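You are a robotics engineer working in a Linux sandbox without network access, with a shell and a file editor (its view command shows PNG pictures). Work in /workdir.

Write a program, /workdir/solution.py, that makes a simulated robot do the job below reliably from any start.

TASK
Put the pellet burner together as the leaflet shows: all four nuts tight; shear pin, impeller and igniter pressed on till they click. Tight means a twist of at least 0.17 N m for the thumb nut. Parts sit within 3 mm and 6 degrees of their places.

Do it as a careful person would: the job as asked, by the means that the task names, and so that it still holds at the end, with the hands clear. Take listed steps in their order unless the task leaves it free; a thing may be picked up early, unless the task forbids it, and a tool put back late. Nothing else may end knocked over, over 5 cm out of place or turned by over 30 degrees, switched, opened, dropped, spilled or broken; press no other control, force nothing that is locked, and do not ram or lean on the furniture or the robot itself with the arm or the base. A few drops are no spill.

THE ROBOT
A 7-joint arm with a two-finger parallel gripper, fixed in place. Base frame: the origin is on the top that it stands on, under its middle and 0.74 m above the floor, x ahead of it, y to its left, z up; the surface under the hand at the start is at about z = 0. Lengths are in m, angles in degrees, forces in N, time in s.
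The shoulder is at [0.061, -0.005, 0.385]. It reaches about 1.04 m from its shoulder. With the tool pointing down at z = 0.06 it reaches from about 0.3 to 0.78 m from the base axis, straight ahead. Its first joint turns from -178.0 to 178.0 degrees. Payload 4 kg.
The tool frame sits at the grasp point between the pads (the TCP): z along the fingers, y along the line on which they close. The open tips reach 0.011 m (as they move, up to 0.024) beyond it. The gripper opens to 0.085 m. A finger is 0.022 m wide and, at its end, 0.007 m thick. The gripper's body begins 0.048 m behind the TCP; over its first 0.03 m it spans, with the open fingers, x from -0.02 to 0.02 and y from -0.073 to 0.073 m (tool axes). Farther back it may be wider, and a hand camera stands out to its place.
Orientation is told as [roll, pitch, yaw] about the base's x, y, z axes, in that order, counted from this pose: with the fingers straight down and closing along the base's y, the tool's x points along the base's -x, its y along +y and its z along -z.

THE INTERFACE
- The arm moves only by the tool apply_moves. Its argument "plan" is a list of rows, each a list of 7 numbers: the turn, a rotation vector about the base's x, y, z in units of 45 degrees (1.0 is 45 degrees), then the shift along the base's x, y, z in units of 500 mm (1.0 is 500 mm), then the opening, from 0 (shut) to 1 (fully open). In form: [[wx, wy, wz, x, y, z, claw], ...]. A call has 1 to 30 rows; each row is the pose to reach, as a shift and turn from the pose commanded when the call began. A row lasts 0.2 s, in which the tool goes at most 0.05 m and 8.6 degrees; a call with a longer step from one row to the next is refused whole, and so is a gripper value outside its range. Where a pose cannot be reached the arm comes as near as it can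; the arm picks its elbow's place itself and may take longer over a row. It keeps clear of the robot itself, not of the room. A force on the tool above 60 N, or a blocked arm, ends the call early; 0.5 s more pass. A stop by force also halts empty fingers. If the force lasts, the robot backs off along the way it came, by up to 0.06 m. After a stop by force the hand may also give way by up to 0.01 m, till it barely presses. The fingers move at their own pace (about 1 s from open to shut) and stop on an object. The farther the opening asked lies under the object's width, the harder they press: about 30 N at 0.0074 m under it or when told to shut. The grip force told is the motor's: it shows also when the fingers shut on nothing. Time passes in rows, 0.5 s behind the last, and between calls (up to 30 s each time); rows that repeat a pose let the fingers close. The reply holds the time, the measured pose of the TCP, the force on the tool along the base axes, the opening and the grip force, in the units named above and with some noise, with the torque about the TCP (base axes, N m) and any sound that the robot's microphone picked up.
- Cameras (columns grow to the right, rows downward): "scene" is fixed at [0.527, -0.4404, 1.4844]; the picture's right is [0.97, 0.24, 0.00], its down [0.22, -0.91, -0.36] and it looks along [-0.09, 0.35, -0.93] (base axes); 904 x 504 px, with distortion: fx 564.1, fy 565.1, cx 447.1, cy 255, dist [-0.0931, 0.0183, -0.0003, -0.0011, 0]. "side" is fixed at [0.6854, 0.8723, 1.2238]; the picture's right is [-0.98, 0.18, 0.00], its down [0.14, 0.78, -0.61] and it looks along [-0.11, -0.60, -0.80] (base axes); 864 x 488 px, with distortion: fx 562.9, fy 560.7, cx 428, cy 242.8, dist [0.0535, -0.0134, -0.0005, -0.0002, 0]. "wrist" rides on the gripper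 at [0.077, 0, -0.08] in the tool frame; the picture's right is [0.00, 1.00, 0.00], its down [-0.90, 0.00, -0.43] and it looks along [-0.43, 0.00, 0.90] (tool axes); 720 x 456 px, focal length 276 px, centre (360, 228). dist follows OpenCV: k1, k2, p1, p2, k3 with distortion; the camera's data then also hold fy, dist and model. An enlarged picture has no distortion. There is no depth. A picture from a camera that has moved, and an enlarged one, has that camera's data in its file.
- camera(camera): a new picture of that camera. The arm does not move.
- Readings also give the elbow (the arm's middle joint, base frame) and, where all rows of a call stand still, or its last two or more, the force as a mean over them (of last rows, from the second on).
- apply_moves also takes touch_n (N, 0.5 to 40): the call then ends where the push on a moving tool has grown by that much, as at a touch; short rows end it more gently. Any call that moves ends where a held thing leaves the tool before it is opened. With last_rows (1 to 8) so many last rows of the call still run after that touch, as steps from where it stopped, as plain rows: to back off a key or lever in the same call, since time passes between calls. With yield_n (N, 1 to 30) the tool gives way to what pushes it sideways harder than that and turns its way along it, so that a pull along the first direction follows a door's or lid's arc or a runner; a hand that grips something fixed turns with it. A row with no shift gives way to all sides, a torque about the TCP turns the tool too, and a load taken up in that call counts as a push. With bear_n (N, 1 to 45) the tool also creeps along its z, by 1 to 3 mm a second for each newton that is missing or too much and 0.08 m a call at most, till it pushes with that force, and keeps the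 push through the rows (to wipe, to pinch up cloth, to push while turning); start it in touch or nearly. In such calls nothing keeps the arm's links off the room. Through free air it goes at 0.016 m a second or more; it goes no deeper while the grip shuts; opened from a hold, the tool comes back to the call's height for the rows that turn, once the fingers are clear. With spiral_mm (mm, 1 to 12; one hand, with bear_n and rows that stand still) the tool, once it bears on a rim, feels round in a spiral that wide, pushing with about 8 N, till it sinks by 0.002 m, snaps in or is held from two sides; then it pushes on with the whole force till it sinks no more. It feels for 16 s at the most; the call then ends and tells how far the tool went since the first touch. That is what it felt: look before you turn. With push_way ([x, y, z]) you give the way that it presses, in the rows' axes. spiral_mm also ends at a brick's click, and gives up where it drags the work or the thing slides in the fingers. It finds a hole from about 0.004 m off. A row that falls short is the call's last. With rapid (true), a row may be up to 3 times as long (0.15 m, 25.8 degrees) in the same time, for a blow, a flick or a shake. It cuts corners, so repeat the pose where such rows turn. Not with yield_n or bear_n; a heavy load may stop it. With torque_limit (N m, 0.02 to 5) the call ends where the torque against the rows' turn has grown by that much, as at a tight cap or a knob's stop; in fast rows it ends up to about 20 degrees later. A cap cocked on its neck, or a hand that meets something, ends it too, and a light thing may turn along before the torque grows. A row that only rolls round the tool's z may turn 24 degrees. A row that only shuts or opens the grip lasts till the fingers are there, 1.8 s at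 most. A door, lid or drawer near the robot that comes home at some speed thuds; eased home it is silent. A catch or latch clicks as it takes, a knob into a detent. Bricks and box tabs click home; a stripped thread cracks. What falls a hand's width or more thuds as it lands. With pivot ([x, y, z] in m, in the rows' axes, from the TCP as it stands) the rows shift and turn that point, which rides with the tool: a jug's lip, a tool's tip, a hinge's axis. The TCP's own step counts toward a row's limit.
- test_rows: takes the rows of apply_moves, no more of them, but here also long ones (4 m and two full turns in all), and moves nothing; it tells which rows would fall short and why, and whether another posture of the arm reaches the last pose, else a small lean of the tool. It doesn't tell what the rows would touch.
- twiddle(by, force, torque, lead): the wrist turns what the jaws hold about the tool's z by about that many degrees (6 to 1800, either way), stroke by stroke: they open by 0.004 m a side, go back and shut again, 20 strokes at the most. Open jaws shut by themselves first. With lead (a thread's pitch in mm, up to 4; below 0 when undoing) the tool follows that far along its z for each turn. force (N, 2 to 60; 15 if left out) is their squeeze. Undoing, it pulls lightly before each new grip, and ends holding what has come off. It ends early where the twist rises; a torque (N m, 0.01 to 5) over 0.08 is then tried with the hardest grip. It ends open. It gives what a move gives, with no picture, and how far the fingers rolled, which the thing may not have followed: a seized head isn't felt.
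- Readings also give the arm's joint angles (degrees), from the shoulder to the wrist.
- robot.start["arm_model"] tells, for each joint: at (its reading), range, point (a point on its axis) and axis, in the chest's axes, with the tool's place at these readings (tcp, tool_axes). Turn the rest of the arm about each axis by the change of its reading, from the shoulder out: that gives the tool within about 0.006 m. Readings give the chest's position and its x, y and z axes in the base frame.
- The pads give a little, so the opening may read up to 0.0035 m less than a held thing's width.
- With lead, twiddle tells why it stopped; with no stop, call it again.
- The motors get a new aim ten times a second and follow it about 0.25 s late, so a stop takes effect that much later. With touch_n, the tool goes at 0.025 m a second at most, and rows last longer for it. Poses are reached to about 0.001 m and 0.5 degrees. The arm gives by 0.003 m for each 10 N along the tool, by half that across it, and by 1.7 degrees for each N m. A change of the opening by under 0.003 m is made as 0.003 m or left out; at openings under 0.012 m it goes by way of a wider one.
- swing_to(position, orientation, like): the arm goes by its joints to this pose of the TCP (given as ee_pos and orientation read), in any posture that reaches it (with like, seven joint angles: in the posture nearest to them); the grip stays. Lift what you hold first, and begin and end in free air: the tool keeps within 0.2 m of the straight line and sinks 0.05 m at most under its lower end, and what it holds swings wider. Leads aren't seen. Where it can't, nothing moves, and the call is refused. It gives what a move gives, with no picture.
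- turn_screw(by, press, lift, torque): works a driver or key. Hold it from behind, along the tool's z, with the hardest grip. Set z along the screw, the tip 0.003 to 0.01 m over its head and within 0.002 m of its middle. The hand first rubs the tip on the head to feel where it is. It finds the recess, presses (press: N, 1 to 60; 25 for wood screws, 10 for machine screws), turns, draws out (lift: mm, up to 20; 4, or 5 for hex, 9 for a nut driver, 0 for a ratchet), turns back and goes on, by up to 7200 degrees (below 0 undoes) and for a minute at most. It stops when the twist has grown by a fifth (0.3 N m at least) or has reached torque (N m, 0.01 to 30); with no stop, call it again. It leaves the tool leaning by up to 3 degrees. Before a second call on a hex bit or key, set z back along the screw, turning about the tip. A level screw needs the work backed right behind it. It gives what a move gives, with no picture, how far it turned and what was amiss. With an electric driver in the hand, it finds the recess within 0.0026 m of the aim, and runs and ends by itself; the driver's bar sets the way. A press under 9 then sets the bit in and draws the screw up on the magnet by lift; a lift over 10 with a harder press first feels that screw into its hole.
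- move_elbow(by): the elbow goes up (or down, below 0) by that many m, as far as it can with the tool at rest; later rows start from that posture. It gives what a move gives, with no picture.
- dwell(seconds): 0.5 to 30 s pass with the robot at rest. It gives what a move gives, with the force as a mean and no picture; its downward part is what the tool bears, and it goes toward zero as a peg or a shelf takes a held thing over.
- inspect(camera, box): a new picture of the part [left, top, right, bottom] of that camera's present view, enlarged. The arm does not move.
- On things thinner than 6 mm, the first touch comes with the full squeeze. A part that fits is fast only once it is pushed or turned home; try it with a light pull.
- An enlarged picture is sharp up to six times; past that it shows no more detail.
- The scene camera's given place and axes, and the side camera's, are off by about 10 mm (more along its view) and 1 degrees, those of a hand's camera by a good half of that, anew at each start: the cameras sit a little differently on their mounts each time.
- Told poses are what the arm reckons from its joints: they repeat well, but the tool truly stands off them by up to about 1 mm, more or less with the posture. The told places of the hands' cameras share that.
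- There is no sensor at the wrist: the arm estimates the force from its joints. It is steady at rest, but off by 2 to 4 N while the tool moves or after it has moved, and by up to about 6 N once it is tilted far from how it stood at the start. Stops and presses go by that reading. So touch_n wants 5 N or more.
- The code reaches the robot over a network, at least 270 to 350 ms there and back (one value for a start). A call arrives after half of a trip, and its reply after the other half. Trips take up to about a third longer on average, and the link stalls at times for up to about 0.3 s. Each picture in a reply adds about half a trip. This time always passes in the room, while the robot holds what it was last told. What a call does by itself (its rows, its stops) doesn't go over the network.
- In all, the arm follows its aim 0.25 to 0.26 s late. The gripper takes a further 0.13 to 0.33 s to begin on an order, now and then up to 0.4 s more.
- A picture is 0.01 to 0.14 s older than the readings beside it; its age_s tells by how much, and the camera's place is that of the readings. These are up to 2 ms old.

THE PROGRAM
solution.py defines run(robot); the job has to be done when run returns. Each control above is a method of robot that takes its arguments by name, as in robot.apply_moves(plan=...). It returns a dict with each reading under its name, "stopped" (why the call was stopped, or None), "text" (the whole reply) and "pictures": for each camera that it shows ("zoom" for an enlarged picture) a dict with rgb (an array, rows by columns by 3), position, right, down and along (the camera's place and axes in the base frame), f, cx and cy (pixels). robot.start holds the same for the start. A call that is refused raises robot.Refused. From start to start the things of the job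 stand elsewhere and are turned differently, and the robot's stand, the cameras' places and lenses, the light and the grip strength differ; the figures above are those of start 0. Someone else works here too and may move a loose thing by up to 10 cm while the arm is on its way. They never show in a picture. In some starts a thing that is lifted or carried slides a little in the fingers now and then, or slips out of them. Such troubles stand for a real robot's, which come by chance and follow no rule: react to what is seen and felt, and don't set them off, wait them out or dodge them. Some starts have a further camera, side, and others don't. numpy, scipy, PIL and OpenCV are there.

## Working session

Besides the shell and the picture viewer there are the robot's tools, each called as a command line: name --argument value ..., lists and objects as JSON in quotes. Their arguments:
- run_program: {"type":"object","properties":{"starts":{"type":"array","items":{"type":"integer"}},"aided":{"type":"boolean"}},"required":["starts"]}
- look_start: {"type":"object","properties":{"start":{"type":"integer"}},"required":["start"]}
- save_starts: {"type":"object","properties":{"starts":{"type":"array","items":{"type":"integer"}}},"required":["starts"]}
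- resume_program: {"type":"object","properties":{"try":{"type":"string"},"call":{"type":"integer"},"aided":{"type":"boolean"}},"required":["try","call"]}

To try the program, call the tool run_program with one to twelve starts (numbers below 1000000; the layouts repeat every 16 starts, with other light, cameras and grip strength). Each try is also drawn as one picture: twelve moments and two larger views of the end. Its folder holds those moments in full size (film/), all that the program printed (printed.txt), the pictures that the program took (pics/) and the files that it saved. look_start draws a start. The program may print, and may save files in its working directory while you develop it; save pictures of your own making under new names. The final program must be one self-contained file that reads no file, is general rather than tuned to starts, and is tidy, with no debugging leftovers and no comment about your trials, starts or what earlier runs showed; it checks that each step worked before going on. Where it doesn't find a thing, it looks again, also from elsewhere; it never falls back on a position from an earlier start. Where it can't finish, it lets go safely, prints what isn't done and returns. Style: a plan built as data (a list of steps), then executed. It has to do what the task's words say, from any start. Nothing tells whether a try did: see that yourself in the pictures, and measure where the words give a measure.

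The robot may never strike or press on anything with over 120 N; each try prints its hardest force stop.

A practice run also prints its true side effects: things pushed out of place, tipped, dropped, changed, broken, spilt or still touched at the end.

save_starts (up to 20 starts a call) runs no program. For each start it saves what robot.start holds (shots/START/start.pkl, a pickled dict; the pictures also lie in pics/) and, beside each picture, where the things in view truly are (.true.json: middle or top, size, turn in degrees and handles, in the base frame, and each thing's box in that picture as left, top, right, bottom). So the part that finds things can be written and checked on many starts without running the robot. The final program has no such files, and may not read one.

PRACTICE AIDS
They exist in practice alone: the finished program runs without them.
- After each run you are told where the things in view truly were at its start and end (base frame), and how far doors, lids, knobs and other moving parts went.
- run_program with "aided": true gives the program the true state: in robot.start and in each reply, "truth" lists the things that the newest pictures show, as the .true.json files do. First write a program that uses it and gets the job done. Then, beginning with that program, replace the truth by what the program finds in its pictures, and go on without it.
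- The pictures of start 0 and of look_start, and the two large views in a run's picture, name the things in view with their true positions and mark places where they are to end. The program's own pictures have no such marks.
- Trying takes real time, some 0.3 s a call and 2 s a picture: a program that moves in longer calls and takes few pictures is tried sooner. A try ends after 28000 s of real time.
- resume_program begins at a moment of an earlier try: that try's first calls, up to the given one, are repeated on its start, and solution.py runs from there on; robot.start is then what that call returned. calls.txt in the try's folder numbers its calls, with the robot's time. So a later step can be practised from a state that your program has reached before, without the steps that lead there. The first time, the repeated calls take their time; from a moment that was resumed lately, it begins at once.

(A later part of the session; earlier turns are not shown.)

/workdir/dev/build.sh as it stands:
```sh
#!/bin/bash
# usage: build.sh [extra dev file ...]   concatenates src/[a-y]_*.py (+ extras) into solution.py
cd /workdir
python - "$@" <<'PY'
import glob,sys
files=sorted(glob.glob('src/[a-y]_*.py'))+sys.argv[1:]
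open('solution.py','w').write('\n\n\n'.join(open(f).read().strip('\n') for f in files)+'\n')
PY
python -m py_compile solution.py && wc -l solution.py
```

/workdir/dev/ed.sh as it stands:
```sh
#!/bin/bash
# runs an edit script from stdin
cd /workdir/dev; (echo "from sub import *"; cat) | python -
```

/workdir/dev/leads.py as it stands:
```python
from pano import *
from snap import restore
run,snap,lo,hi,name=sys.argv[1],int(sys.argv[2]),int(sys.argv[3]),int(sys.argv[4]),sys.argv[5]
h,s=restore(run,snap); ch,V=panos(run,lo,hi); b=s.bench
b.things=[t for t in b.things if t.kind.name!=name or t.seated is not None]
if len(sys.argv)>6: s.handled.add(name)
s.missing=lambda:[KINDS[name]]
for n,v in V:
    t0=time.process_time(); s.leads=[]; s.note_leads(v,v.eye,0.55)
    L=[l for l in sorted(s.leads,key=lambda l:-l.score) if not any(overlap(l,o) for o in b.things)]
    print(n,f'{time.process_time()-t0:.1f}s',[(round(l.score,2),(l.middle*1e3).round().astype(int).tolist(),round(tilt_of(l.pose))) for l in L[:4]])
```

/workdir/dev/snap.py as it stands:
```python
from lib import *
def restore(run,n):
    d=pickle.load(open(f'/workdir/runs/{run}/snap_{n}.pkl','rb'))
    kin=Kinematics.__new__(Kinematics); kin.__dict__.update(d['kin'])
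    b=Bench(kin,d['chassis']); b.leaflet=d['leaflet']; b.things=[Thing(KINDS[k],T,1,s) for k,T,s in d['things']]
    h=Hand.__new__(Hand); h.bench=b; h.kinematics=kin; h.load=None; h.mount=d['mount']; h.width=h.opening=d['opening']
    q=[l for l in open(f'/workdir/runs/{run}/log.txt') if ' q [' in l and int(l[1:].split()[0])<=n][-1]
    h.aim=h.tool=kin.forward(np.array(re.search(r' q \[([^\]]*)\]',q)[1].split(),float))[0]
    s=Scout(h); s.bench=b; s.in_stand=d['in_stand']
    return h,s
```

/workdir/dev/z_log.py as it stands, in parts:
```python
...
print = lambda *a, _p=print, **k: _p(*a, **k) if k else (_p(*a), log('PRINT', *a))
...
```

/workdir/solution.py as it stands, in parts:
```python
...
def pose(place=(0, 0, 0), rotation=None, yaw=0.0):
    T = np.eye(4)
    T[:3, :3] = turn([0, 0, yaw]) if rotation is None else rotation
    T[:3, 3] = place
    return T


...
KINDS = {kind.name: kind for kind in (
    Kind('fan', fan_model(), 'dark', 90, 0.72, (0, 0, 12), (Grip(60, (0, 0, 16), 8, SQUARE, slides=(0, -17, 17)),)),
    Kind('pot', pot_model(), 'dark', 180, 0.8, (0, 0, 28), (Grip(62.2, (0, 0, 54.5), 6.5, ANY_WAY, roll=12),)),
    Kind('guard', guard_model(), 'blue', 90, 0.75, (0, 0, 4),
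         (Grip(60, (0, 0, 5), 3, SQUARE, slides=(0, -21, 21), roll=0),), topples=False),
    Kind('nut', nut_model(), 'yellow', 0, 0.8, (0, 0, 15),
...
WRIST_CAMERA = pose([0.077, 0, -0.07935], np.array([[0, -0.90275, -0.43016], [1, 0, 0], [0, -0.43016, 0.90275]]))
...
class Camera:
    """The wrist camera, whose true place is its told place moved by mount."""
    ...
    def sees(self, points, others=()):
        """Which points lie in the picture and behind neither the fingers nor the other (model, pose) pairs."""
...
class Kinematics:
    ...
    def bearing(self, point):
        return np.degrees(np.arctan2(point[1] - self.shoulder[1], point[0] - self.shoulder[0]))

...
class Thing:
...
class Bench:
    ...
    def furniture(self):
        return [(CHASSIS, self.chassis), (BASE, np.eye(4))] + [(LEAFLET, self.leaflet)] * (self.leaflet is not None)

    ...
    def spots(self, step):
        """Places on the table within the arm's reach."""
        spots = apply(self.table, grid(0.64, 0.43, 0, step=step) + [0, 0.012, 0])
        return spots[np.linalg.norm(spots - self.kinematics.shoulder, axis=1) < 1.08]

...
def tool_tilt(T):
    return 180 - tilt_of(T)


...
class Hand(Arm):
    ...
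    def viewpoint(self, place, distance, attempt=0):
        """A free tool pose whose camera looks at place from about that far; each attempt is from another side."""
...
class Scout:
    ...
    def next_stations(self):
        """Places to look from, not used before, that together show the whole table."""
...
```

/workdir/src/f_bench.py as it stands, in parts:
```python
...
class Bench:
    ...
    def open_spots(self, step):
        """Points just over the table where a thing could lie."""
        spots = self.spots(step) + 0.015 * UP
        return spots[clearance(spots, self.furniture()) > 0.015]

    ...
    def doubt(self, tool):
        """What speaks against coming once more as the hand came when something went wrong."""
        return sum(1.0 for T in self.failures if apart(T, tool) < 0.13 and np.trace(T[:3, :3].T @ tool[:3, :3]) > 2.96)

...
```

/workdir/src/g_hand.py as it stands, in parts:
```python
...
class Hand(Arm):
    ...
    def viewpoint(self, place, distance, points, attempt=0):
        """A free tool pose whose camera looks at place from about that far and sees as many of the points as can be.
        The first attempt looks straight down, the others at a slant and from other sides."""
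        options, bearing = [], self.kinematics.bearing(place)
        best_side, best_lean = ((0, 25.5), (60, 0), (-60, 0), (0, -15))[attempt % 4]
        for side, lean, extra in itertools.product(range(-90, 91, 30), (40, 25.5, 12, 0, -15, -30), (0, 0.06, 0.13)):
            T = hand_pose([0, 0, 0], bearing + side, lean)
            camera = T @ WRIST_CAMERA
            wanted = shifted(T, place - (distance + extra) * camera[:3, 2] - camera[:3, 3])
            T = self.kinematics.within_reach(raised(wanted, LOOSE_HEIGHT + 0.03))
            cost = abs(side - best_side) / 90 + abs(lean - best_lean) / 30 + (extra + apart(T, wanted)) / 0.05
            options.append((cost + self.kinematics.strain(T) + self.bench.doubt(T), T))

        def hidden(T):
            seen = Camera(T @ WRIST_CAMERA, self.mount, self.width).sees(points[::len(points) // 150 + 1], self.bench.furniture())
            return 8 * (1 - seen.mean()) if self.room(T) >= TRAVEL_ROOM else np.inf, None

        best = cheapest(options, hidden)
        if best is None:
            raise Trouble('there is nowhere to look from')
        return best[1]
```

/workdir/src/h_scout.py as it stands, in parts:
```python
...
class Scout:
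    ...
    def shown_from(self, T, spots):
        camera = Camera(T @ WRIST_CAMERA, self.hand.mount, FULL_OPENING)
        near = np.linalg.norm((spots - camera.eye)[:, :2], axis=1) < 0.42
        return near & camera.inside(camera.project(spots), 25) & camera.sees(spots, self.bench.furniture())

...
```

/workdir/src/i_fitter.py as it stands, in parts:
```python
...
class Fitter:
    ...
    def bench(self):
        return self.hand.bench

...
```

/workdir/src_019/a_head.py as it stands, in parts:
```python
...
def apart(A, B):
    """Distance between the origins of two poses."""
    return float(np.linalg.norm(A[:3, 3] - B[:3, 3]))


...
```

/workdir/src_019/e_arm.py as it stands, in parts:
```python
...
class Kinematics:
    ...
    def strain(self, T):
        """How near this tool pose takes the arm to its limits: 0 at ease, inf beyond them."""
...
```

```bash
cd /workdir/dev; python leads.py 019_start18 435 320 540 guard h; echo; python leads.py 019_start18 49 50 250 fan; echo; python pano.py 2>&1 | head -4
```

```text
331 1.3s [(np.float64(0.97), [366, 86, 88], 1), (np.float64(0.97), [366, 86, 88], 1), (np.float64(0.33), [369, 79, 92], 10), (np.float64(0.33), [365, 91, 85], 11)]
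337 1.2s [(np.float64(0.98), [366, 86, 90], 2), (np.float64(0.61), [366, 86, 88], 3), (np.float64(0.3), [368, 77, 103], 12)]
344 0.5s []
351 0.4s []
357 0.9s [(np.float64(0.93), [368, 85, 94], 1), (np.float64(0.72), [366, 86, 89], 1), (np.float64(0.58), [383, 73, 119], 1), (np.float64(0.53), [372, 79, 100], 1)]
364 0.5s []
370 0.9s [(np.float64(1.03), [364, 89, 95], 1), (np.float64(0.83), [363, 90, 94], 8), (np.float64(0.62), [360, 92, 103], 7), (np.float64(0.5), [365, 76, 83], 2)]
379 0.4s []
386 0.4s []
392 0.8s [(np.float64(0.52), [367, 85, 92], 2), (np.float64(0.52), [372, 80, 101], 2), (np.float64(0.39), [379, 73, 112], 5), (np.float64(0.32), [368, 79, 100], 1)]
399 0.7s []
408 0.9s [(np.float64(1.03), [366, 85, 91], 0), (np.float64(1.03), [366, 86, 89], 0), (np.float64(1.02), [366, 86, 90], 0), (np.float64(0.75), [366, 84, 93], 2)]
414 0.5s []
420 0.9s [(np.float64(0.92), [366, 86, 89], 1), (np.float64(0.74), [363, 87, 84], 2), (np.float64(0.66), [365, 86, 88], 1), (np.float64(0.47), [380, 80, 107], 10)]
426 0.8s []
432 0.9s [(np.float64(0.97), [366, 87, 92], 1), (np.float64(0.69), [368, 84, 86], 1), (np.float64(0.65), [367, 86, 89], 1), (np.float64(0.41), [370, 76, 84], 3)]
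443 0.5s []
450 0.5s []
456 0.9s [(np.float64(0.95), [368, 85, 93], 1), (np.float64(0.69), [365, 87, 88], 1), (np.float64(0.68), [366, 86, 89], 1), (np.float64(0.59), [381, 74, 115], 2)]
463 0.5s []
469 0.8s [(np.float64(1.04), [364, 89, 95], 1), (np.float64(1.03), [364, 89, 95], 1), (np.float64(0.55), [361, 82, 91], 5), (np.float64(0.52), [363, 78, 86], 2)]
478 0.4s []
485 0.8s []
491 0.9s [(np.float64(0.58), [367, 85, 92], 1), (np.float64(0.57), [370, 82, 97], 2), (np.float64(0.42), [381, 71, 116], 4), (np.float64(0.38), [368, 79, 100], 2)]
498 0.7s []
507 0.9s [(np.float64(1.01), [366, 86, 89], 0), (np.float64(1.01), [366, 86, 89], 0), (np.float64(1.0), [366, 84, 92], 0), (np.float64(0.71), [367, 88, 88], 1)]
513 0.5s []
519 0.9s [(np.float64(0.94), [366, 86, 89], 1), (np.float64(0.88), [363, 87, 84], 2), (np.float64(0.66), [366, 86, 89], 1), (np.float64(0.47), [381, 80, 110], 11)]
525 0.8s []
531 0.9s [(np.float64(0.96), [366, 88, 92], 0), (np.float64(0.7), [368, 85, 85], 1), (np.float64(0.49), [366, 90, 101], 3), (np.float64(0.39), [363, 77, 86], 7)]

57 0.7s [(np.float64(0.33), [116, 199, 12], 1)]
72 0.6s []
83 0.6s []
90 0.7s []
96 0.7s []
103 0.7s [(np.float64(0.54), [110, 190, 13], 1), (np.float64(0.39), [112, 193, 12], 1)]
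109 0.7s [(np.float64(0.36), [320, -147, 13], 2)]
125 0.7s []
131 0.7s []
141 0.6s []
148 0.6s []
154 0.7s []
161 0.6s [(np.float64(0.47), [114, 194, 13], 0), (np.float64(0.45), [110, 193, 12], 1)]
167 0.7s [(np.float64(0.3), [124, 200, 12], 0)]
177 0.7s []
186 0.7s []
203 0.6s []
210 0.7s []
216 0.7s []
223 0.7s [(np.float64(0.49), [112, 192, 13], 0), (np.float64(0.43), [113, 192, 13], 1), (np.float64(0.41), [110, 192, 12], 0)]
229 0.7s []
241 0.8s []
247 0.7s [(np.float64(0.92), [109, 188, 12], 0), (np.float64(0.91), [109, 188, 12], 0), (np.float64(0.35), [114, 190, 13], 1)]

[0.148, -0.398] [(22, np.float64(0.88)), (67, np.float64(1.05)), (99, np.float64(0.86)), (105, np.float64(0.91))]
[0.212, -0.468] [(16, np.float64(1.05)), (22, np.float64(0.95)), (67, np.float64(1.1)), (93, np.float64(1.07)), (99, np.float64(0.85)), (105, np.float64(0.89))]
[0.257, -0.626] [(16, np.float64(1.04)), (22, np.float64(0.9)), (61, np.float64(1.05)), (67, np.float64(0.95)), (73, np.float64(0.89)), (93, np.float64(1.07)), (99, np.float64(0.91)), (105, np.float64(0.95))]
[0.345, -0.613] [(22, np.float64(0.97)), (28, np.float64(0.94)), (67, np.float64(1.02)), (73, np.float64(1.0)), (93, np.float64(1.07)), (99, np.float64(0.96)), (105, np.float64(1.07))]
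```

```bash
cd /workdir/dev; cat > smoke.py <<'E'
from pano import *
from snap import restore
h,s=restore('019_start18',49); b=s.bench; h.width=0.085
for r in range(4):
    t0=time.time(); S=s.next_stations(); spots=b.open_spots(0.04)
    seen=sum(s.shown_from(T,spots) for T in s.stations)
    print(f'{time.time()-t0:.1f}s',[(round(b.kinematics.bearing(T[:3,3])),round(np.linalg.norm((T[:3,3]-b.kinematics.shoulder)[:2]),2),round(T[2,3],2),round(tool_tilt(T))) for T in S],len(spots),'unseen',(seen==0).sum(), (spots[seen==0][:,:2]*1e3).round().astype(int).tolist()[:12])
place=np.array([.143,.265,0]); spots=b.open_spots(0.02); unseen=spots[np.linalg.norm(spots-place,axis=1)<0.15]
for a in range(3):
    t0=time.time(); T=h.viewpoint(place,0.36,unseen,a); c=Camera(T@WRIST_CAMERA,h.mount,0.085); n=len(unseen); unseen=unseen[~c.sees(unseen,b.furniture())]
    print(f'{time.time()-t0:.1f}s',c.eye.round(2),round(tool_tilt(T)),n,len(unseen))
    if len(unseen)<4: break
th=Thing(KINDS['fan'],pose([.110,.189,0],yaw=53))
for a in range(4):
    t0=time.time(); T=h.viewpoint(th.middle,0.26,th.corners,a); c=Camera(T@WRIST_CAMERA,h.mount,0.085); print(f'{time.time()-t0:.1f}s',c.eye.round(2),round(tool_tilt(T)),c.sees(th.corners,b.furniture()).mean())
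E
python smoke.py; cd ..; python -m pyflakes --version 2>/dev/null; dev/build.sh dev/z_log.py; python -c "import ast;ast.parse(open('solution.py').read())"; awk 'length>130' src/*.py | wc -l
```

```text
0.2s [(-120, np.float64(0.3), np.float64(0.48), 10), (-30, np.float64(0.42), np.float64(0.48), 26), (-10, np.float64(0.55), np.float64(0.48), 26), (80, np.float64(0.42), np.float64(0.48), 10), (80, np.float64(0.3), np.float64(0.48), 10)] 543 unseen 45 [[-389, 190], [-361, 218], [-333, 246], [-305, 275], [147, 728], [176, 756], [-361, 161], [-333, 190], [-305, 218], [176, 699], [204, 728], [-333, 133]]
0.5s [(-120, np.float64(0.3), np.float64(0.25), 25), (-30, np.float64(0.55), np.float64(0.48), 10), (10, np.float64(0.55), np.float64(0.48), 26), (60, np.float64(0.42), np.float64(0.48), 10), (80, np.float64(0.3), np.float64(0.34), 10)] 543 unseen 30 [[-389, 190], [-361, 218], [-333, 246], [-305, 275], [176, 756], [-361, 161], [-333, 190], [-305, 218], [204, 728], [-333, 133], [-305, 162], [-276, 190]]
0.5s [(-50, np.float64(0.42), np.float64(0.48), 26), (-10, np.float64(0.42), np.float64(0.48), 26), (30, np.float64(0.3), np.float64(0.25), 25), (80, np.float64(0.55), np.float64(0.48), 10), (80, np.float64(0.42), np.float64(0.25), 25)] 543 unseen 23 [[-389, 190], [-361, 218], [-333, 246], [-305, 275], [-361, 161], [-333, 190], [-305, 218], [-333, 133], [-305, 162], [-276, 190], [-305, 105], [-276, 133]]
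0.5s [(-120, np.float64(0.3), np.float64(0.48), 10), (-70, np.float64(0.42), np.float64(0.48), 26), (-10, np.float64(0.55), np.float64(0.48), 26), (60, np.float64(0.55), np.float64(0.48), 26), (80, np.float64(0.3), np.float64(0.48), 10)] 543 unseen 23 [[-389, 190], [-361, 218], [-333, 246], [-305, 275], [-361, 161], [-333, 190], [-305, 218], [-333, 133], [-305, 162], [-276, 190], [-305, 105], [-276, 133]]
0.1s [0.16 0.35 0.35] 12 166 11
0.1s [0.31 0.43 0.28] 15 11 0
0.1s [0.15 0.36 0.21] 15 0.9396551724137931
0.1s [0.15 0.36 0.21] 15 0.9396551724137931
0.1s [0.27 0.24 0.21] 15 0.9719827586206896
0.0s [0.15 0.36 0.21] 15 0.9396551724137931
2415 solution.py
4
```

```bash
cd /workdir && dev/ed.sh <<'E'
sub('src/g_hand.py', """            options.append((cost + self.kinematics.strain(T) + self.bench.doubt(T), T))
""", """            repeated = attempt > 0 and apart(T, self.aim) < 0.06
            options.append((cost + 3 * repeated + self.kinematics.strain(T) + self.bench.doubt(T), T))
""")
E
cd dev; python smoke.py | tail -4; cd ..; dev/build.sh dev/z_log.py
```

```text
0.1s [0.15 0.36 0.21] 15 0.9396551724137931
0.1s [0.15 0.36 0.21] 15 0.9396551724137931
0.0s [0.27 0.24 0.21] 15 0.9719827586206896
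0.0s [0.15 0.36 0.21] 15 0.9396551724137931
2416 solution.py
```

run_program --starts '[17,18,16,21,24,26,32,33,34,35,36,37]'

```text
start 17: the program ran to its end; ended at 1833 s after 952 calls; force stops 0; side effects: none; picture: runs/020_start17/film.png
truly, at the start (base frame, m): fire pot middle [0.036, -0.246, 0.03], turned 167.0 degrees; flame spreader middle [0.334, -0.316, 0.023], turned -80.0 degrees; combustion fan middle [0.318, 0.178, 0.013], turned 154.0 degrees; fan guard middle [0.199, 0.242, 0.004], turned -38.0 degrees; auger motor middle [0.286, 0.384, 0.037], turned -172.0 degrees; nylon bearing middle [0.418, 0.265, 0.014], turned 170.0 degrees; auger middle [0.457, -0.184, 0.019], turned -68.0 degrees; auger cover middle [0.504, 0.235, 0.024], turned 89.0 degrees; pellet funnel middle [0.472, -0.331, 0.023], turned 145.0 degrees; thumb nut middle [0.148, -0.398, 0.012], turned -54.0 degrees; thumb nut middle [0.212, -0.468, 0.012], turned 137.0 degrees; thumb nut middle [0.257, -0.626, 0.012], turned -51.0 degrees; thumb nut middle [0.345, -0.613, 0.012], turned 51.0 degrees; igniter rod middle [0.385, -0.414, 0.046], turned -57.0 degrees; cooling impeller middle [0.34, 0.282, 0.011], turned -151.0 degrees; shear pin middle [0.407, -0.447, 0.054], turned -57.0 degrees
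truly, at the end (base frame, m): fire pot middle [0.28, -0.192, 0.045], turned 90.0 degrees; flame spreader middle [0.281, -0.192, 0.089], turned -76.0 degrees; combustion fan middle [0.359, -0.06, 0.072], turned 90.0 degrees; fan guard middle [0.358, -0.06, 0.089], turned -90.0 degrees; auger motor middle [0.28, 0.048, 0.097], turned -90.0 degrees; nylon bearing middle [0.28, -0.015, 0.074], turned 90.0 degrees; auger middle [0.28, -0.059, 0.078], turned -90.0 degrees; auger cover middle [0.279, -0.093, 0.084], turned -90.0 degrees; pellet funnel middle [0.279, -0.059, 0.12], turned -180.0 degrees; thumb nut middle [0.218, -0.192, 0.074], turned -56.0 degrees; thumb nut middle [0.333, -0.036, 0.104], turned 169.0 degrees; thumb nut middle [0.383, -0.085, 0.104], turned -27.0 degrees; thumb nut middle [0.342, -0.192, 0.074], turned 50.0 degrees; igniter rod middle [0.325, -0.238, 0.05], turned -40.0 degrees; cooling impeller middle [0.286, 0.066, 0.133], turned -180.0 degrees; shear pin middle [0.281, 0.023, 0.083], turned 49.0 degrees
The burner is put together.

start 18: the program ran to its end; ended at 1838 s after 1006 calls; force stops 0; side effects: none; picture: runs/020_start18/film.png
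truly, at the start (base frame, m): fire pot middle [0.329, -0.349, 0.03], turned 47.0 degrees; flame spreader middle [0.678, -0.314, 0.023], turned 11.0 degrees; combustion fan middle [0.143, 0.265, 0.013], turned -143.0 degrees; fan guard middle [-0.003, 0.3, 0.004], turned 54.0 degrees; auger motor middle [0.355, 0.45, 0.037], turned 173.0 degrees; nylon bearing middle [0.037, 0.235, 0.014], turned -168.0 degrees; auger middle [0.481, 0.125, 0.019], turned 132.0 degrees; auger cover middle [0.107, 0.365, 0.024], turned 57.0 degrees; pellet funnel middle [0.639, -0.08, 0.023], turned 108.0 degrees; thumb nut middle [0.512, -0.14, 0.012], turned 72.0 degrees; thumb nut middle [0.473, -0.417, 0.012], turned -150.0 degrees; thumb nut middle [0.573, -0.118, 0.012], turned 142.0 degrees; thumb nut middle [0.782, -0.127, 0.012], turned 8.0 degrees; igniter rod middle [0.474, -0.263, 0.046], turned -53.0 degrees; cooling impeller middle [0.313, 0.273, 0.011], turned -39.0 degrees; shear pin middle [0.499, -0.295, 0.054], turned -53.0 degrees
truly, at the end (base frame, m): fire pot middle [0.404, -0.08, 0.044], turned 135.0 degrees; flame spreader middle [0.405, -0.08, 0.089], turned 19.0 degrees; combustion fan middle [0.367, 0.069, 0.072], turned -135.0 degrees; fan guard middle [0.367, 0.069, 0.089], turned 45.0 degrees; auger motor middle [0.235, 0.091, 0.097], turned -45.0 degrees; nylon bearing middle [0.281, 0.045, 0.074], turned 135.0 degrees; auger middle [0.312, 0.015, 0.078], turned -44.0 degrees; auger cover middle [0.334, -0.008, 0.084], turned -45.0 degrees; pellet funnel middle [0.31, 0.016, 0.12], turned 45.0 degrees; thumb nut middle [0.401, 0.069, 0.104], turned 51.0 degrees; thumb nut middle [0.448, -0.035, 0.074], turned -146.0 degrees; thumb nut middle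 [0.332, 0.069, 0.104], turned 136.0 degrees; thumb nut middle [0.361, -0.123, 0.074], turned 41.0 degrees; igniter rod middle [0.469, -0.08, 0.05], turned -36.0 degrees; cooling impeller middle [0.227, 0.107, 0.133], turned -75.0 degrees; shear pin middle [0.254, 0.073, 0.083], turned -64.0 degrees
bearing: the bearing does not go in
The burner is put together.

start 16: the program ran to its end; ended at 1901 s after 923 calls; force stops 0; side effects: none; picture: runs/020_start16/film.png
truly, at the start (base frame, m): fire pot middle [0.319, -0.224, 0.03], turned 66.0 degrees; flame spreader middle [-0.031, -0.194, 0.023], turned 45.0 degrees; combustion fan middle [0.441, 0.285, 0.013], turned -157.0 degrees; fan guard middle [0.61, 0.409, 0.004], turned -59.0 degrees; auger motor middle [0.64, 0.185, 0.037], turned -135.0 degrees; nylon bearing middle [0.752, -0.002, 0.014], turned -143.0 degrees; auger middle [0.547, -0.092, 0.02], turned 50.0 degrees; auger cover middle [0.868, 0.065, 0.024], turned 116.0 degrees; pellet funnel middle [0.236, 0.013, 0.023], turned -77.0 degrees; thumb nut middle [0.336, -0.418, 0.012], turned -100.0 degrees; thumb nut middle [0.277, -0.334, 0.012], turned -35.0 degrees; thumb nut middle [0.249, -0.075, 0.012], turned 116.0 degrees; thumb nut middle [0.205, -0.429, 0.012], turned -177.0 degrees; igniter rod middle [0.183, -0.236, 0.046], turned -116.0 degrees; cooling impeller middle [0.736, 0.24, 0.011], turned 152.0 degrees; shear pin middle [0.165, -0.272, 0.054], turned -116.0 degrees
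truly, at the end (base frame, m): fire pot middle [0.346, -0.051, 0.044], turned 45.0 degrees; flame spreader middle [0.346, -0.051, 0.089], turned 169.0 degrees; combustion fan middle [0.494, -0.012, 0.072], turned 135.0 degrees; fan guard middle [0.494, -0.013, 0.089], turned -45.0 degrees; auger motor middle [0.515, 0.12, 0.097], turned -135.0 degrees; nylon bearing middle [0.47, 0.073, 0.074], turned -135.0 degrees; auger middle [0.44, 0.043, 0.078], turned -135.0 degrees; auger cover middle [0.416, 0.021, 0.084], turned -135.0 degrees; pellet funnel middle [0.44, 0.045, 0.12], turned -45.0 degrees; thumb nut middle [0.389, -0.095, 0.074], turned -32.0 degrees; thumb nut middle [0.494, -0.047, 0.104], turned -17.0 degrees; thumb nut middle [0.301, -0.007, 0.074], turned -125.0 degrees; thumb nut middle [0.494, 0.022, 0.104], turned -126.0 degrees; igniter rod middle [0.344, -0.115, 0.05], turned -75.0 degrees; cooling impeller middle [0.532, 0.127, 0.133], turned 145.0 degrees; shear pin middle [0.497, 0.101, 0.083], turned -16.0 degrees
guard: a swing was stopped: the held thing left the tool; the commanded pose is now the measured one
nut: the nut did not come up
The burner is put together.

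start 21: the program ran to its end; ended at 1858 s after 986 calls; force stops 0; side effects: none; picture: runs/020_start21/film.png
truly, at the start (base frame, m): fire pot middle [0.525, -0.428, 0.03], turned -155.0 degrees; flame spreader middle [0.374, -0.462, 0.023], turned 90.0 degrees; combustion fan middle [0.23, 0.203, 0.013], turned -113.0 degrees; fan guard middle [0.212, 0.295, 0.004], turned 0.0 degrees; auger motor middle [0.518, 0.268, 0.037], turned -3.0 degrees; nylon bearing middle [0.308, 0.233, 0.014], turned 20.0 degrees; auger middle [0.463, -0.099, 0.02], turned -65.0 degrees; auger cover middle [0.384, 0.146, 0.024], turned 21.0 degrees; pellet funnel middle [0.281, -0.344, 0.023], turned 165.0 degrees; thumb nut middle [0.034, -0.505, 0.012], turned 34.0 degrees; thumb nut middle [0.101, -0.247, 0.012], turned -41.0 degrees; thumb nut middle [0.394, -0.379, 0.012], turned 161.0 degrees; thumb nut middle [0.159, -0.464, 0.012], turned -37.0 degrees; igniter rod middle [0.239, -0.488, 0.046], turned -106.0 degrees; cooling impeller middle [0.43, 0.369, 0.011], turned 126.0 degrees; shear pin middle [0.228, -0.526, 0.054], turned -106.0 degrees
truly, at the end (base frame, m): fire pot middle [0.28, -0.192, 0.044], turned -90.0 degrees; flame spreader middle [0.281, -0.193, 0.089], turned 100.0 degrees; combustion fan middle [0.358, -0.06, 0.072], turned 180.0 degrees; fan guard middle [0.358, -0.06, 0.089], turned -90.0 degrees; auger motor middle [0.281, 0.048, 0.097], turned -90.0 degrees; nylon bearing middle [0.28, -0.016, 0.074], turned -90.0 degrees; auger middle [0.279, -0.06, 0.078], turned -91.0 degrees; auger cover middle [0.28, -0.092, 0.084], turned -90.0 degrees; pellet funnel middle [0.28, -0.058, 0.12], turned 179.0 degrees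; thumb nut middle [0.383, -0.085, 0.104], turned 73.0 degrees; thumb nut middle [0.218, -0.192, 0.074], turned -49.0 degrees; thumb nut middle [0.342, -0.192, 0.074], turned 133.0 degrees; thumb nut middle [0.333, -0.035, 0.104], turned -5.0 degrees; igniter rod middle [0.325, -0.238, 0.05], turned -80.0 degrees; cooling impeller middle [0.287, 0.065, 0.133], turned 100.0 degrees; shear pin middle [0.281, 0.022, 0.082], turned 21.0 degrees
The burner is put together.

start 24: the program ran to its end; ended at 2118 s after 1085 calls; force stops 0; side effects: none; picture: runs/020_start24/film.png
truly, at the start (base frame, m): fire pot middle [0.342, -0.534, 0.03], turned -170.0 degrees; flame spreader middle [0.21, -0.623, 0.023], turned 116.0 degrees; combustion fan middle [0.168, 0.153, 0.013], turned -63.0 degrees; fan guard middle [0.371, 0.344, 0.004], turned -105.0 degrees; auger motor middle [0.282, 0.135, 0.037], turned -103.0 degrees; nylon bearing middle [0.001, 0.278, 0.014], turned -146.0 degrees; auger middle [0.362, -0.055, 0.014], turned 88.0 degrees; auger cover middle [0.433, 0.195, 0.024], turned 35.0 degrees; pellet funnel middle [0.373, -0.285, 0.023], turned -177.0 degrees; thumb nut middle [0.034, -0.415, 0.012], turned 26.0 degrees; thumb nut middle [0.041, -0.253, 0.012], turned -151.0 degrees; thumb nut middle [0.427, -0.433, 0.012], turned 148.0 degrees; thumb nut middle [0.069, -0.641, 0.012], turned 71.0 degrees; igniter rod middle [0.16, -0.469, 0.046], turned -87.0 degrees; cooling impeller middle [0.19, 0.29, 0.011], turned 104.0 degrees; shear pin middle [0.162, -0.509, 0.054], turned -87.0 degrees
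truly, at the end (base frame, m): fire pot middle [0.231, -0.242, 0.044], turned -90.0 degrees; flame spreader middle [0.231, -0.242, 0.089], turned 140.0 degrees; combustion fan middle [0.308, -0.11, 0.072], turned -180.0 degrees; fan guard middle [0.309, -0.111, 0.089], turned -180.0 degrees; auger motor middle [0.23, -0.001, 0.097], turned -90.0 degrees; nylon bearing middle [0.23, -0.066, 0.074], turned 90.0 degrees; auger middle [0.23, -0.11, 0.078], turned -90.0 degrees; auger cover middle [0.231, -0.142, 0.084], turned -90.0 degrees; pellet funnel middle [0.231, -0.108, 0.12], turned 180.0 degrees; thumb nut middle [0.292, -0.242, 0.074], turned 20.0 degrees; thumb nut middle [0.168, -0.242, 0.074], turned -169.0 degrees; thumb nut middle [0.332, -0.135, 0.104], turned 131.0 degrees; thumb nut middle [0.283, -0.086, 0.104], turned 98.0 degrees; igniter rod middle [0.275, -0.288, 0.05], turned -59.0 degrees; cooling impeller middle [0.236, 0.016, 0.133], turned 40.0 degrees; shear pin middle [0.23, -0.027, 0.083], turned -135.0 degrees
auger: the auger needs another hold
auger: the auger cannot be held so that it fits
auger: the auger cannot be fitted as it is held
The burner is put together.

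start 26: the program ran to its end; ended at 1916 s after 980 calls; force stops 0; side effects: none; picture: runs/020_start26/film.png
truly, at the start (base frame, m): fire pot middle [0.235, 0.177, 0.03], turned -160.0 degrees; flame spreader middle [0.074, 0.241, 0.023], turned -117.0 degrees; combustion fan middle [0.771, 0.499, 0.013], turned -141.0 degrees; fan guard middle [0.882, 0.477, 0.004], turned 8.0 degrees; auger motor middle [0.773, 0.246, 0.037], turned 76.0 degrees; nylon bearing middle [0.766, 0.116, 0.014], turned 66.0 degrees; auger middle [0.594, 0.129, 0.02], turned 177.0 degrees; auger cover middle [0.789, 0.007, 0.024], turned -126.0 degrees; pellet funnel middle [0.421, 0.131, 0.023], turned 90.0 degrees; thumb nut middle [0.298, 0.348, 0.012], turned 70.0 degrees; thumb nut middle [0.33, 0.492, 0.012], turned -159.0 degrees; thumb nut middle [0.494, 0.421, 0.012], turned 118.0 degrees; thumb nut middle [0.242, 0.578, 0.012], turned 179.0 degrees; igniter rod middle [0.205, 0.347, 0.046], turned -171.0 degrees; cooling impeller middle [0.961, 0.211, 0.011], turned 167.0 degrees; shear pin middle [0.166, 0.341, 0.054], turned -171.0 degrees
truly, at the end (base frame, m): fire pot middle [0.409, 0.32, 0.045], turned 180.0 degrees; flame spreader middle [0.409, 0.32, 0.089], turned -169.0 degrees; combustion fan middle [0.54, 0.241, 0.073], turned -90.0 degrees; fan guard middle [0.541, 0.242, 0.089], turned 180.0 degrees; auger motor middle [0.649, 0.32, 0.097], turned 180.0 degrees; nylon bearing middle [0.584, 0.32, 0.074], turned 180.0 degrees; auger middle [0.541, 0.32, 0.078], turned -179.0 degrees; auger cover middle [0.509, 0.321, 0.084], turned 180.0 degrees; pellet funnel middle [0.543, 0.321, 0.12], turned 90.0 degrees; thumb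 nut middle [0.408, 0.258, 0.074], turned 53.0 degrees; thumb nut middle [0.565, 0.266, 0.104], turned 149.0 degrees; thumb nut middle [0.408, 0.382, 0.074], turned 40.0 degrees; thumb nut middle [0.516, 0.217, 0.104], turned 116.0 degrees; igniter rod middle [0.362, 0.275, 0.05], turned 160.0 degrees; cooling impeller middle [0.666, 0.314, 0.133], turned -100.0 degrees; shear pin middle [0.623, 0.32, 0.083], turned 135.0 degrees
The burner is put together.

start 32: the program ran to its end; ended at 1912 s after 1056 calls; force stops 0; side effects: none; picture: runs/020_start32/film.png
truly, at the start (base frame, m): fire pot middle [0.319, -0.224, 0.03], turned 66.0 degrees; flame spreader middle [-0.031, -0.194, 0.023], turned 45.0 degrees; combustion fan middle [0.441, 0.285, 0.013], turned -157.0 degrees; fan guard middle [0.61, 0.409, 0.004], turned -59.0 degrees; auger motor middle [0.64, 0.185, 0.037], turned -135.0 degrees; nylon bearing middle [0.752, -0.002, 0.014], turned -143.0 degrees; auger middle [0.547, -0.092, 0.02], turned 50.0 degrees; auger cover middle [0.868, 0.065, 0.024], turned 116.0 degrees; pellet funnel middle [0.236, 0.013, 0.023], turned -77.0 degrees; thumb nut middle [0.336, -0.418, 0.012], turned -100.0 degrees; thumb nut middle [0.277, -0.334, 0.012], turned -35.0 degrees; thumb nut middle [0.249, -0.075, 0.012], turned 116.0 degrees; thumb nut middle [0.205, -0.429, 0.012], turned -177.0 degrees; igniter rod middle [0.183, -0.236, 0.046], turned -116.0 degrees; cooling impeller middle [0.736, 0.24, 0.011], turned 152.0 degrees; shear pin middle [0.165, -0.272, 0.054], turned -116.0 degrees
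truly, at the end (base frame, m): fire pot middle [0.346, -0.051, 0.045], turned 45.0 degrees; flame spreader middle [0.345, -0.051, 0.089], turned -180.0 degrees; combustion fan middle [0.494, -0.013, 0.073], turned 135.0 degrees; fan guard middle [0.494, -0.012, 0.089], turned -45.0 degrees; auger motor middle [0.515, 0.119, 0.097], turned -135.0 degrees; nylon bearing middle [0.469, 0.074, 0.074], turned 45.0 degrees; auger middle [0.439, 0.043, 0.078], turned -136.0 degrees; auger cover middle [0.416, 0.02, 0.084], turned -135.0 degrees; pellet funnel middle [0.44, 0.044, 0.12], turned -45.0 degrees; thumb nut middle [0.389, -0.095, 0.074], turned -29.0 degrees; thumb nut middle [0.494, 0.022, 0.104], turned 0.0 degrees; thumb nut middle [0.301, -0.007, 0.074], turned -150.0 degrees; thumb nut middle [0.494, -0.047, 0.104], turned -139.0 degrees; igniter rod middle [0.344, -0.115, 0.05], turned -75.0 degrees; cooling impeller middle [0.531, 0.127, 0.133], turned 145.0 degrees; shear pin middle [0.497, 0.101, 0.082], turned -16.0 degrees
bearing: the bearing does not go in
The burner is put together.

start 33: the program ran to its end; ended at 1714 s after 936 calls; force stops 0; side effects: none; picture: runs/020_start33/film.png
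truly, at the start (base frame, m): fire pot middle [0.036, -0.246, 0.03], turned 167.0 degrees; flame spreader middle [0.334, -0.316, 0.023], turned -80.0 degrees; combustion fan middle [0.318, 0.178, 0.013], turned 154.0 degrees; fan guard middle [0.199, 0.242, 0.004], turned -38.0 degrees; auger motor middle [0.286, 0.384, 0.037], turned -172.0 degrees; nylon bearing middle [0.418, 0.265, 0.014], turned 170.0 degrees; auger middle [0.457, -0.184, 0.019], turned -68.0 degrees; auger cover middle [0.504, 0.235, 0.024], turned 89.0 degrees; pellet funnel middle [0.472, -0.331, 0.023], turned 145.0 degrees; thumb nut middle [0.148, -0.398, 0.012], turned -54.0 degrees; thumb nut middle [0.212, -0.468, 0.012], turned 137.0 degrees; thumb nut middle [0.257, -0.626, 0.012], turned -51.0 degrees; thumb nut middle [0.345, -0.613, 0.012], turned 51.0 degrees; igniter rod middle [0.385, -0.414, 0.046], turned -57.0 degrees; cooling impeller middle [0.34, 0.282, 0.011], turned -151.0 degrees; shear pin middle [0.407, -0.447, 0.054], turned -57.0 degrees
truly, at the end (base frame, m): fire pot middle [0.28, -0.192, 0.044], turned 90.0 degrees; flame spreader middle [0.279, -0.192, 0.089], turned -76.0 degrees; combustion fan middle [0.358, -0.06, 0.072], turned 90.0 degrees; fan guard middle [0.359, -0.059, 0.089], turned -90.0 degrees; auger motor middle [0.281, 0.048, 0.097], turned -89.0 degrees; nylon bearing middle [0.28, -0.015, 0.074], turned 90.0 degrees; auger middle [0.281, -0.06, 0.078], turned -91.0 degrees; auger cover middle [0.28, -0.092, 0.084], turned -90.0 degrees; pellet funnel middle [0.28, -0.058, 0.12], turned -180.0 degrees; thumb nut middle [0.218, -0.192, 0.074], turned -78.0 degrees; thumb nut middle [0.333, -0.036, 0.104], turned 150.0 degrees; thumb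 nut middle [0.342, -0.192, 0.074], turned -51.0 degrees; thumb nut middle [0.382, -0.085, 0.104], turned 50.0 degrees; igniter rod middle [0.325, -0.238, 0.05], turned -40.0 degrees; cooling impeller middle [0.286, 0.065, 0.133], turned -179.0 degrees; shear pin middle [0.281, 0.022, 0.083], turned 59.0 degrees
guard: the fingers did not close on the guard
guard: the guard was not where it had been
The burner is put together.

start 34: the program ran to its end; ended at 1795 s after 942 calls; force stops 0; side effects: none; picture: runs/020_start34/film.png
truly, at the start (base frame, m): fire pot middle [0.329, -0.349, 0.03], turned 47.0 degrees; flame spreader middle [0.678, -0.314, 0.023], turned 11.0 degrees; combustion fan middle [0.143, 0.265, 0.013], turned -143.0 degrees; fan guard middle [-0.003, 0.3, 0.004], turned 54.0 degrees; auger motor middle [0.355, 0.45, 0.037], turned 173.0 degrees; nylon bearing middle [0.037, 0.235, 0.014], turned -168.0 degrees; auger middle [0.481, 0.125, 0.019], turned 132.0 degrees; auger cover middle [0.107, 0.365, 0.024], turned 57.0 degrees; pellet funnel middle [0.639, -0.08, 0.023], turned 108.0 degrees; thumb nut middle [0.512, -0.14, 0.012], turned 72.0 degrees; thumb nut middle [0.473, -0.417, 0.012], turned -150.0 degrees; thumb nut middle [0.573, -0.118, 0.012], turned 142.0 degrees; thumb nut middle [0.782, -0.127, 0.012], turned 8.0 degrees; igniter rod middle [0.474, -0.263, 0.046], turned -53.0 degrees; cooling impeller middle [0.313, 0.273, 0.011], turned -39.0 degrees; shear pin middle [0.499, -0.295, 0.054], turned -53.0 degrees
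truly, at the end (base frame, m): fire pot middle [0.404, -0.08, 0.044], turned 135.0 degrees; flame spreader middle [0.404, -0.081, 0.089], turned 17.0 degrees; combustion fan middle [0.366, 0.07, 0.072], turned -135.0 degrees; fan guard middle [0.367, 0.069, 0.089], turned 45.0 degrees; auger motor middle [0.235, 0.091, 0.097], turned -45.0 degrees; nylon bearing middle [0.281, 0.045, 0.074], turned 135.0 degrees; auger middle [0.312, 0.015, 0.078], turned -45.0 degrees; auger cover middle [0.335, -0.009, 0.084], turned -45.0 degrees; pellet funnel middle [0.31, 0.016, 0.12], turned 45.0 degrees; thumb nut middle [0.332, 0.069, 0.104], turned 76.0 degrees; thumb nut middle [0.401, 0.069, 0.104], turned -132.0 degrees; thumb nut middle [0.448, -0.035, 0.074], turned 117.0 degrees; thumb nut middle [0.361, -0.123, 0.074], turned -118.0 degrees; igniter rod middle [0.469, -0.08, 0.05], turned -35.0 degrees; cooling impeller middle [0.227, 0.107, 0.133], turned -85.0 degrees; shear pin middle [0.253, 0.073, 0.082], turned -66.0 degrees
The burner is put together.

start 35: the program ran to its end; ended at 1899 s after 1022 calls; force stops 0; side effects: none; picture: runs/020_start35/film.png
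truly, at the start (base frame, m): fire pot middle [0.227, -0.445, 0.03], turned 100.0 degrees; flame spreader middle [0.314, -0.665, 0.023], turned -114.0 degrees; combustion fan middle [0.204, 0.088, 0.013], turned -63.0 degrees; fan guard middle [0.243, 0.322, 0.004], turned 108.0 degrees; auger motor middle [0.385, 0.131, 0.037], turned 29.0 degrees; nylon bearing middle [0.469, 0.283, 0.014], turned 81.0 degrees; auger middle [0.465, -0.53, 0.014], turned -93.0 degrees; auger cover middle [0.54, 0.191, 0.024], turned 75.0 degrees; pellet funnel middle [0.375, -0.481, 0.023], turned 49.0 degrees; thumb nut middle [0.143, -0.265, 0.012], turned -160.0 degrees; thumb nut middle [0.339, -0.38, 0.012], turned 37.0 degrees; thumb nut middle [0.09, -0.225, 0.012], turned -173.0 degrees; thumb nut middle [0.036, -0.349, 0.012], turned 85.0 degrees; igniter rod middle [0.222, -0.588, 0.046], turned -121.0 degrees; cooling impeller middle [0.451, 0.015, 0.011], turned -137.0 degrees; shear pin middle [0.201, -0.622, 0.054], turned -121.0 degrees
truly, at the end (base frame, m): fire pot middle [0.281, -0.293, 0.045], turned 90.0 degrees; flame spreader middle [0.281, -0.293, 0.089], turned -146.0 degrees; combustion fan middle [0.358, -0.16, 0.072], turned -180.0 degrees; fan guard middle [0.359, -0.16, 0.089], turned 0.0 degrees; auger motor middle [0.28, -0.053, 0.097], turned -90.0 degrees; nylon bearing middle [0.28, -0.116, 0.074], turned 90.0 degrees; auger middle [0.28, -0.16, 0.078], turned -90.0 degrees; auger cover middle [0.28, -0.192, 0.084], turned -90.0 degrees; pellet funnel middle [0.28, -0.158, 0.12], turned 90.0 degrees; thumb nut middle [0.342, -0.292, 0.074], turned -154.0 degrees; thumb nut middle [0.383, -0.185, 0.104], turned 59.0 degrees; thumb nut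 middle [0.218, -0.292, 0.074], turned 173.0 degrees; thumb nut middle [0.333, -0.136, 0.104], turned 118.0 degrees; igniter rod middle [0.325, -0.338, 0.05], turned -100.0 degrees; cooling impeller middle [0.286, -0.036, 0.133], turned -150.0 degrees; shear pin middle [0.28, -0.079, 0.082], turned -111.0 degrees
cover: the cover does not go in
spreader: the spreader was not where it had been
funnel: the funnel did not come up
The burner is put together.

start 36: the program ran to its end; ended at 1859 s after 1032 calls; force stops 0; side effects: none; picture: runs/020_start36/film.png
truly, at the start (base frame, m): fire pot middle [0.31, -0.346, 0.03], turned -82.0 degrees; flame spreader middle [0.571, -0.466, 0.023], turned 171.0 degrees; combustion fan middle [0.146, 0.15, 0.013], turned -71.0 degrees; fan guard middle [0.171, 0.269, 0.004], turned -64.0 degrees; auger motor middle [0.496, 0.287, 0.037], turned -87.0 degrees; nylon bearing middle [0.449, 0.206, 0.014], turned -51.0 degrees; auger middle [0.434, 0.037, 0.013], turned 80.0 degrees; auger cover middle [0.34, 0.395, 0.024], turned 160.0 degrees; pellet funnel middle [0.568, -0.351, 0.023], turned 170.0 degrees; thumb nut middle [0.215, -0.466, 0.012], turned 108.0 degrees; thumb nut middle [0.41, -0.191, 0.012], turned -17.0 degrees; thumb nut middle [0.103, -0.152, 0.012], turned 93.0 degrees; thumb nut middle [0.169, -0.402, 0.012], turned 153.0 degrees; igniter rod middle [0.302, -0.448, 0.046], turned -107.0 degrees; cooling impeller middle [0.281, 0.172, 0.011], turned -136.0 degrees; shear pin middle [0.291, -0.487, 0.054], turned -107.0 degrees
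truly, at the end (base frame, m): fire pot middle [0.28, -0.192, 0.044], turned -90.0 degrees; flame spreader middle [0.28, -0.192, 0.089], turned -90.0 degrees; combustion fan middle [0.359, -0.06, 0.072], turned -90.0 degrees; fan guard middle [0.358, -0.06, 0.089], turned -90.0 degrees; auger motor middle [0.281, 0.049, 0.097], turned -90.0 degrees; nylon bearing middle [0.281, -0.016, 0.074], turned -90.0 degrees; auger middle [0.281, -0.059, 0.078], turned -90.0 degrees; auger cover middle [0.28, -0.092, 0.084], turned -90.0 degrees; pellet funnel middle [0.281, -0.057, 0.12], turned 180.0 degrees; thumb nut middle [0.382, -0.084, 0.104], turned 119.0 degrees; thumb nut middle [0.342, -0.192, 0.074], turned -95.0 degrees; thumb nut middle [0.218, -0.192, 0.074], turned 65.0 degrees; thumb nut middle [0.333, -0.036, 0.104], turned 174.0 degrees; igniter rod middle [0.325, -0.238, 0.05], turned -81.0 degrees; cooling impeller middle [0.287, 0.066, 0.133], turned -150.0 degrees; shear pin middle [0.281, 0.023, 0.083], turned 18.0 degrees
bearing: the bearing does not go in
bearing: the bearing does not go in
The burner is put together.

start 37: the program ran to its end; ended at 1746 s after 935 calls; force stops 0; side effects: none; picture: runs/020_start37/film.png
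truly, at the start (base frame, m): fire pot middle [0.525, -0.428, 0.03], turned -155.0 degrees; flame spreader middle [0.374, -0.462, 0.023], turned 90.0 degrees; combustion fan middle [0.23, 0.203, 0.013], turned -113.0 degrees; fan guard middle [0.212, 0.295, 0.004], turned 0.0 degrees; auger motor middle [0.518, 0.268, 0.037], turned -3.0 degrees; nylon bearing middle [0.308, 0.233, 0.014], turned 20.0 degrees; auger middle [0.463, -0.099, 0.02], turned -65.0 degrees; auger cover middle [0.384, 0.146, 0.024], turned 21.0 degrees; pellet funnel middle [0.281, -0.344, 0.023], turned 165.0 degrees; thumb nut middle [0.034, -0.505, 0.012], turned 34.0 degrees; thumb nut middle [0.101, -0.247, 0.012], turned -41.0 degrees; thumb nut middle [0.394, -0.379, 0.012], turned 161.0 degrees; thumb nut middle [0.159, -0.464, 0.012], turned -37.0 degrees; igniter rod middle [0.239, -0.488, 0.046], turned -106.0 degrees; cooling impeller middle [0.43, 0.369, 0.011], turned 126.0 degrees; shear pin middle [0.228, -0.526, 0.054], turned -106.0 degrees
truly, at the end (base frame, m): fire pot middle [0.28, -0.192, 0.045], turned -90.0 degrees; flame spreader middle [0.28, -0.193, 0.089], turned 99.0 degrees; combustion fan middle [0.358, -0.06, 0.073], turned 180.0 degrees; fan guard middle [0.359, -0.06, 0.089], turned -90.0 degrees; auger motor middle [0.28, 0.049, 0.097], turned -90.0 degrees; nylon bearing middle [0.28, -0.016, 0.074], turned -90.0 degrees; auger middle [0.281, -0.059, 0.078], turned -90.0 degrees; auger cover middle [0.28, -0.092, 0.084], turned -90.0 degrees; pellet funnel middle [0.281, -0.058, 0.12], turned -180.0 degrees; thumb nut middle [0.333, -0.035, 0.104], turned 94.0 degrees; thumb nut middle [0.218, -0.192, 0.074], turned -63.0 degrees; thumb nut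 middle [0.342, -0.192, 0.074], turned 166.0 degrees; thumb nut middle [0.382, -0.085, 0.104], turned -2.0 degrees; igniter rod middle [0.325, -0.238, 0.05], turned -69.0 degrees; cooling impeller middle [0.286, 0.066, 0.133], turned 101.0 degrees; shear pin middle [0.281, 0.023, 0.083], turned 20.0 degrees
The burner is put together.
```

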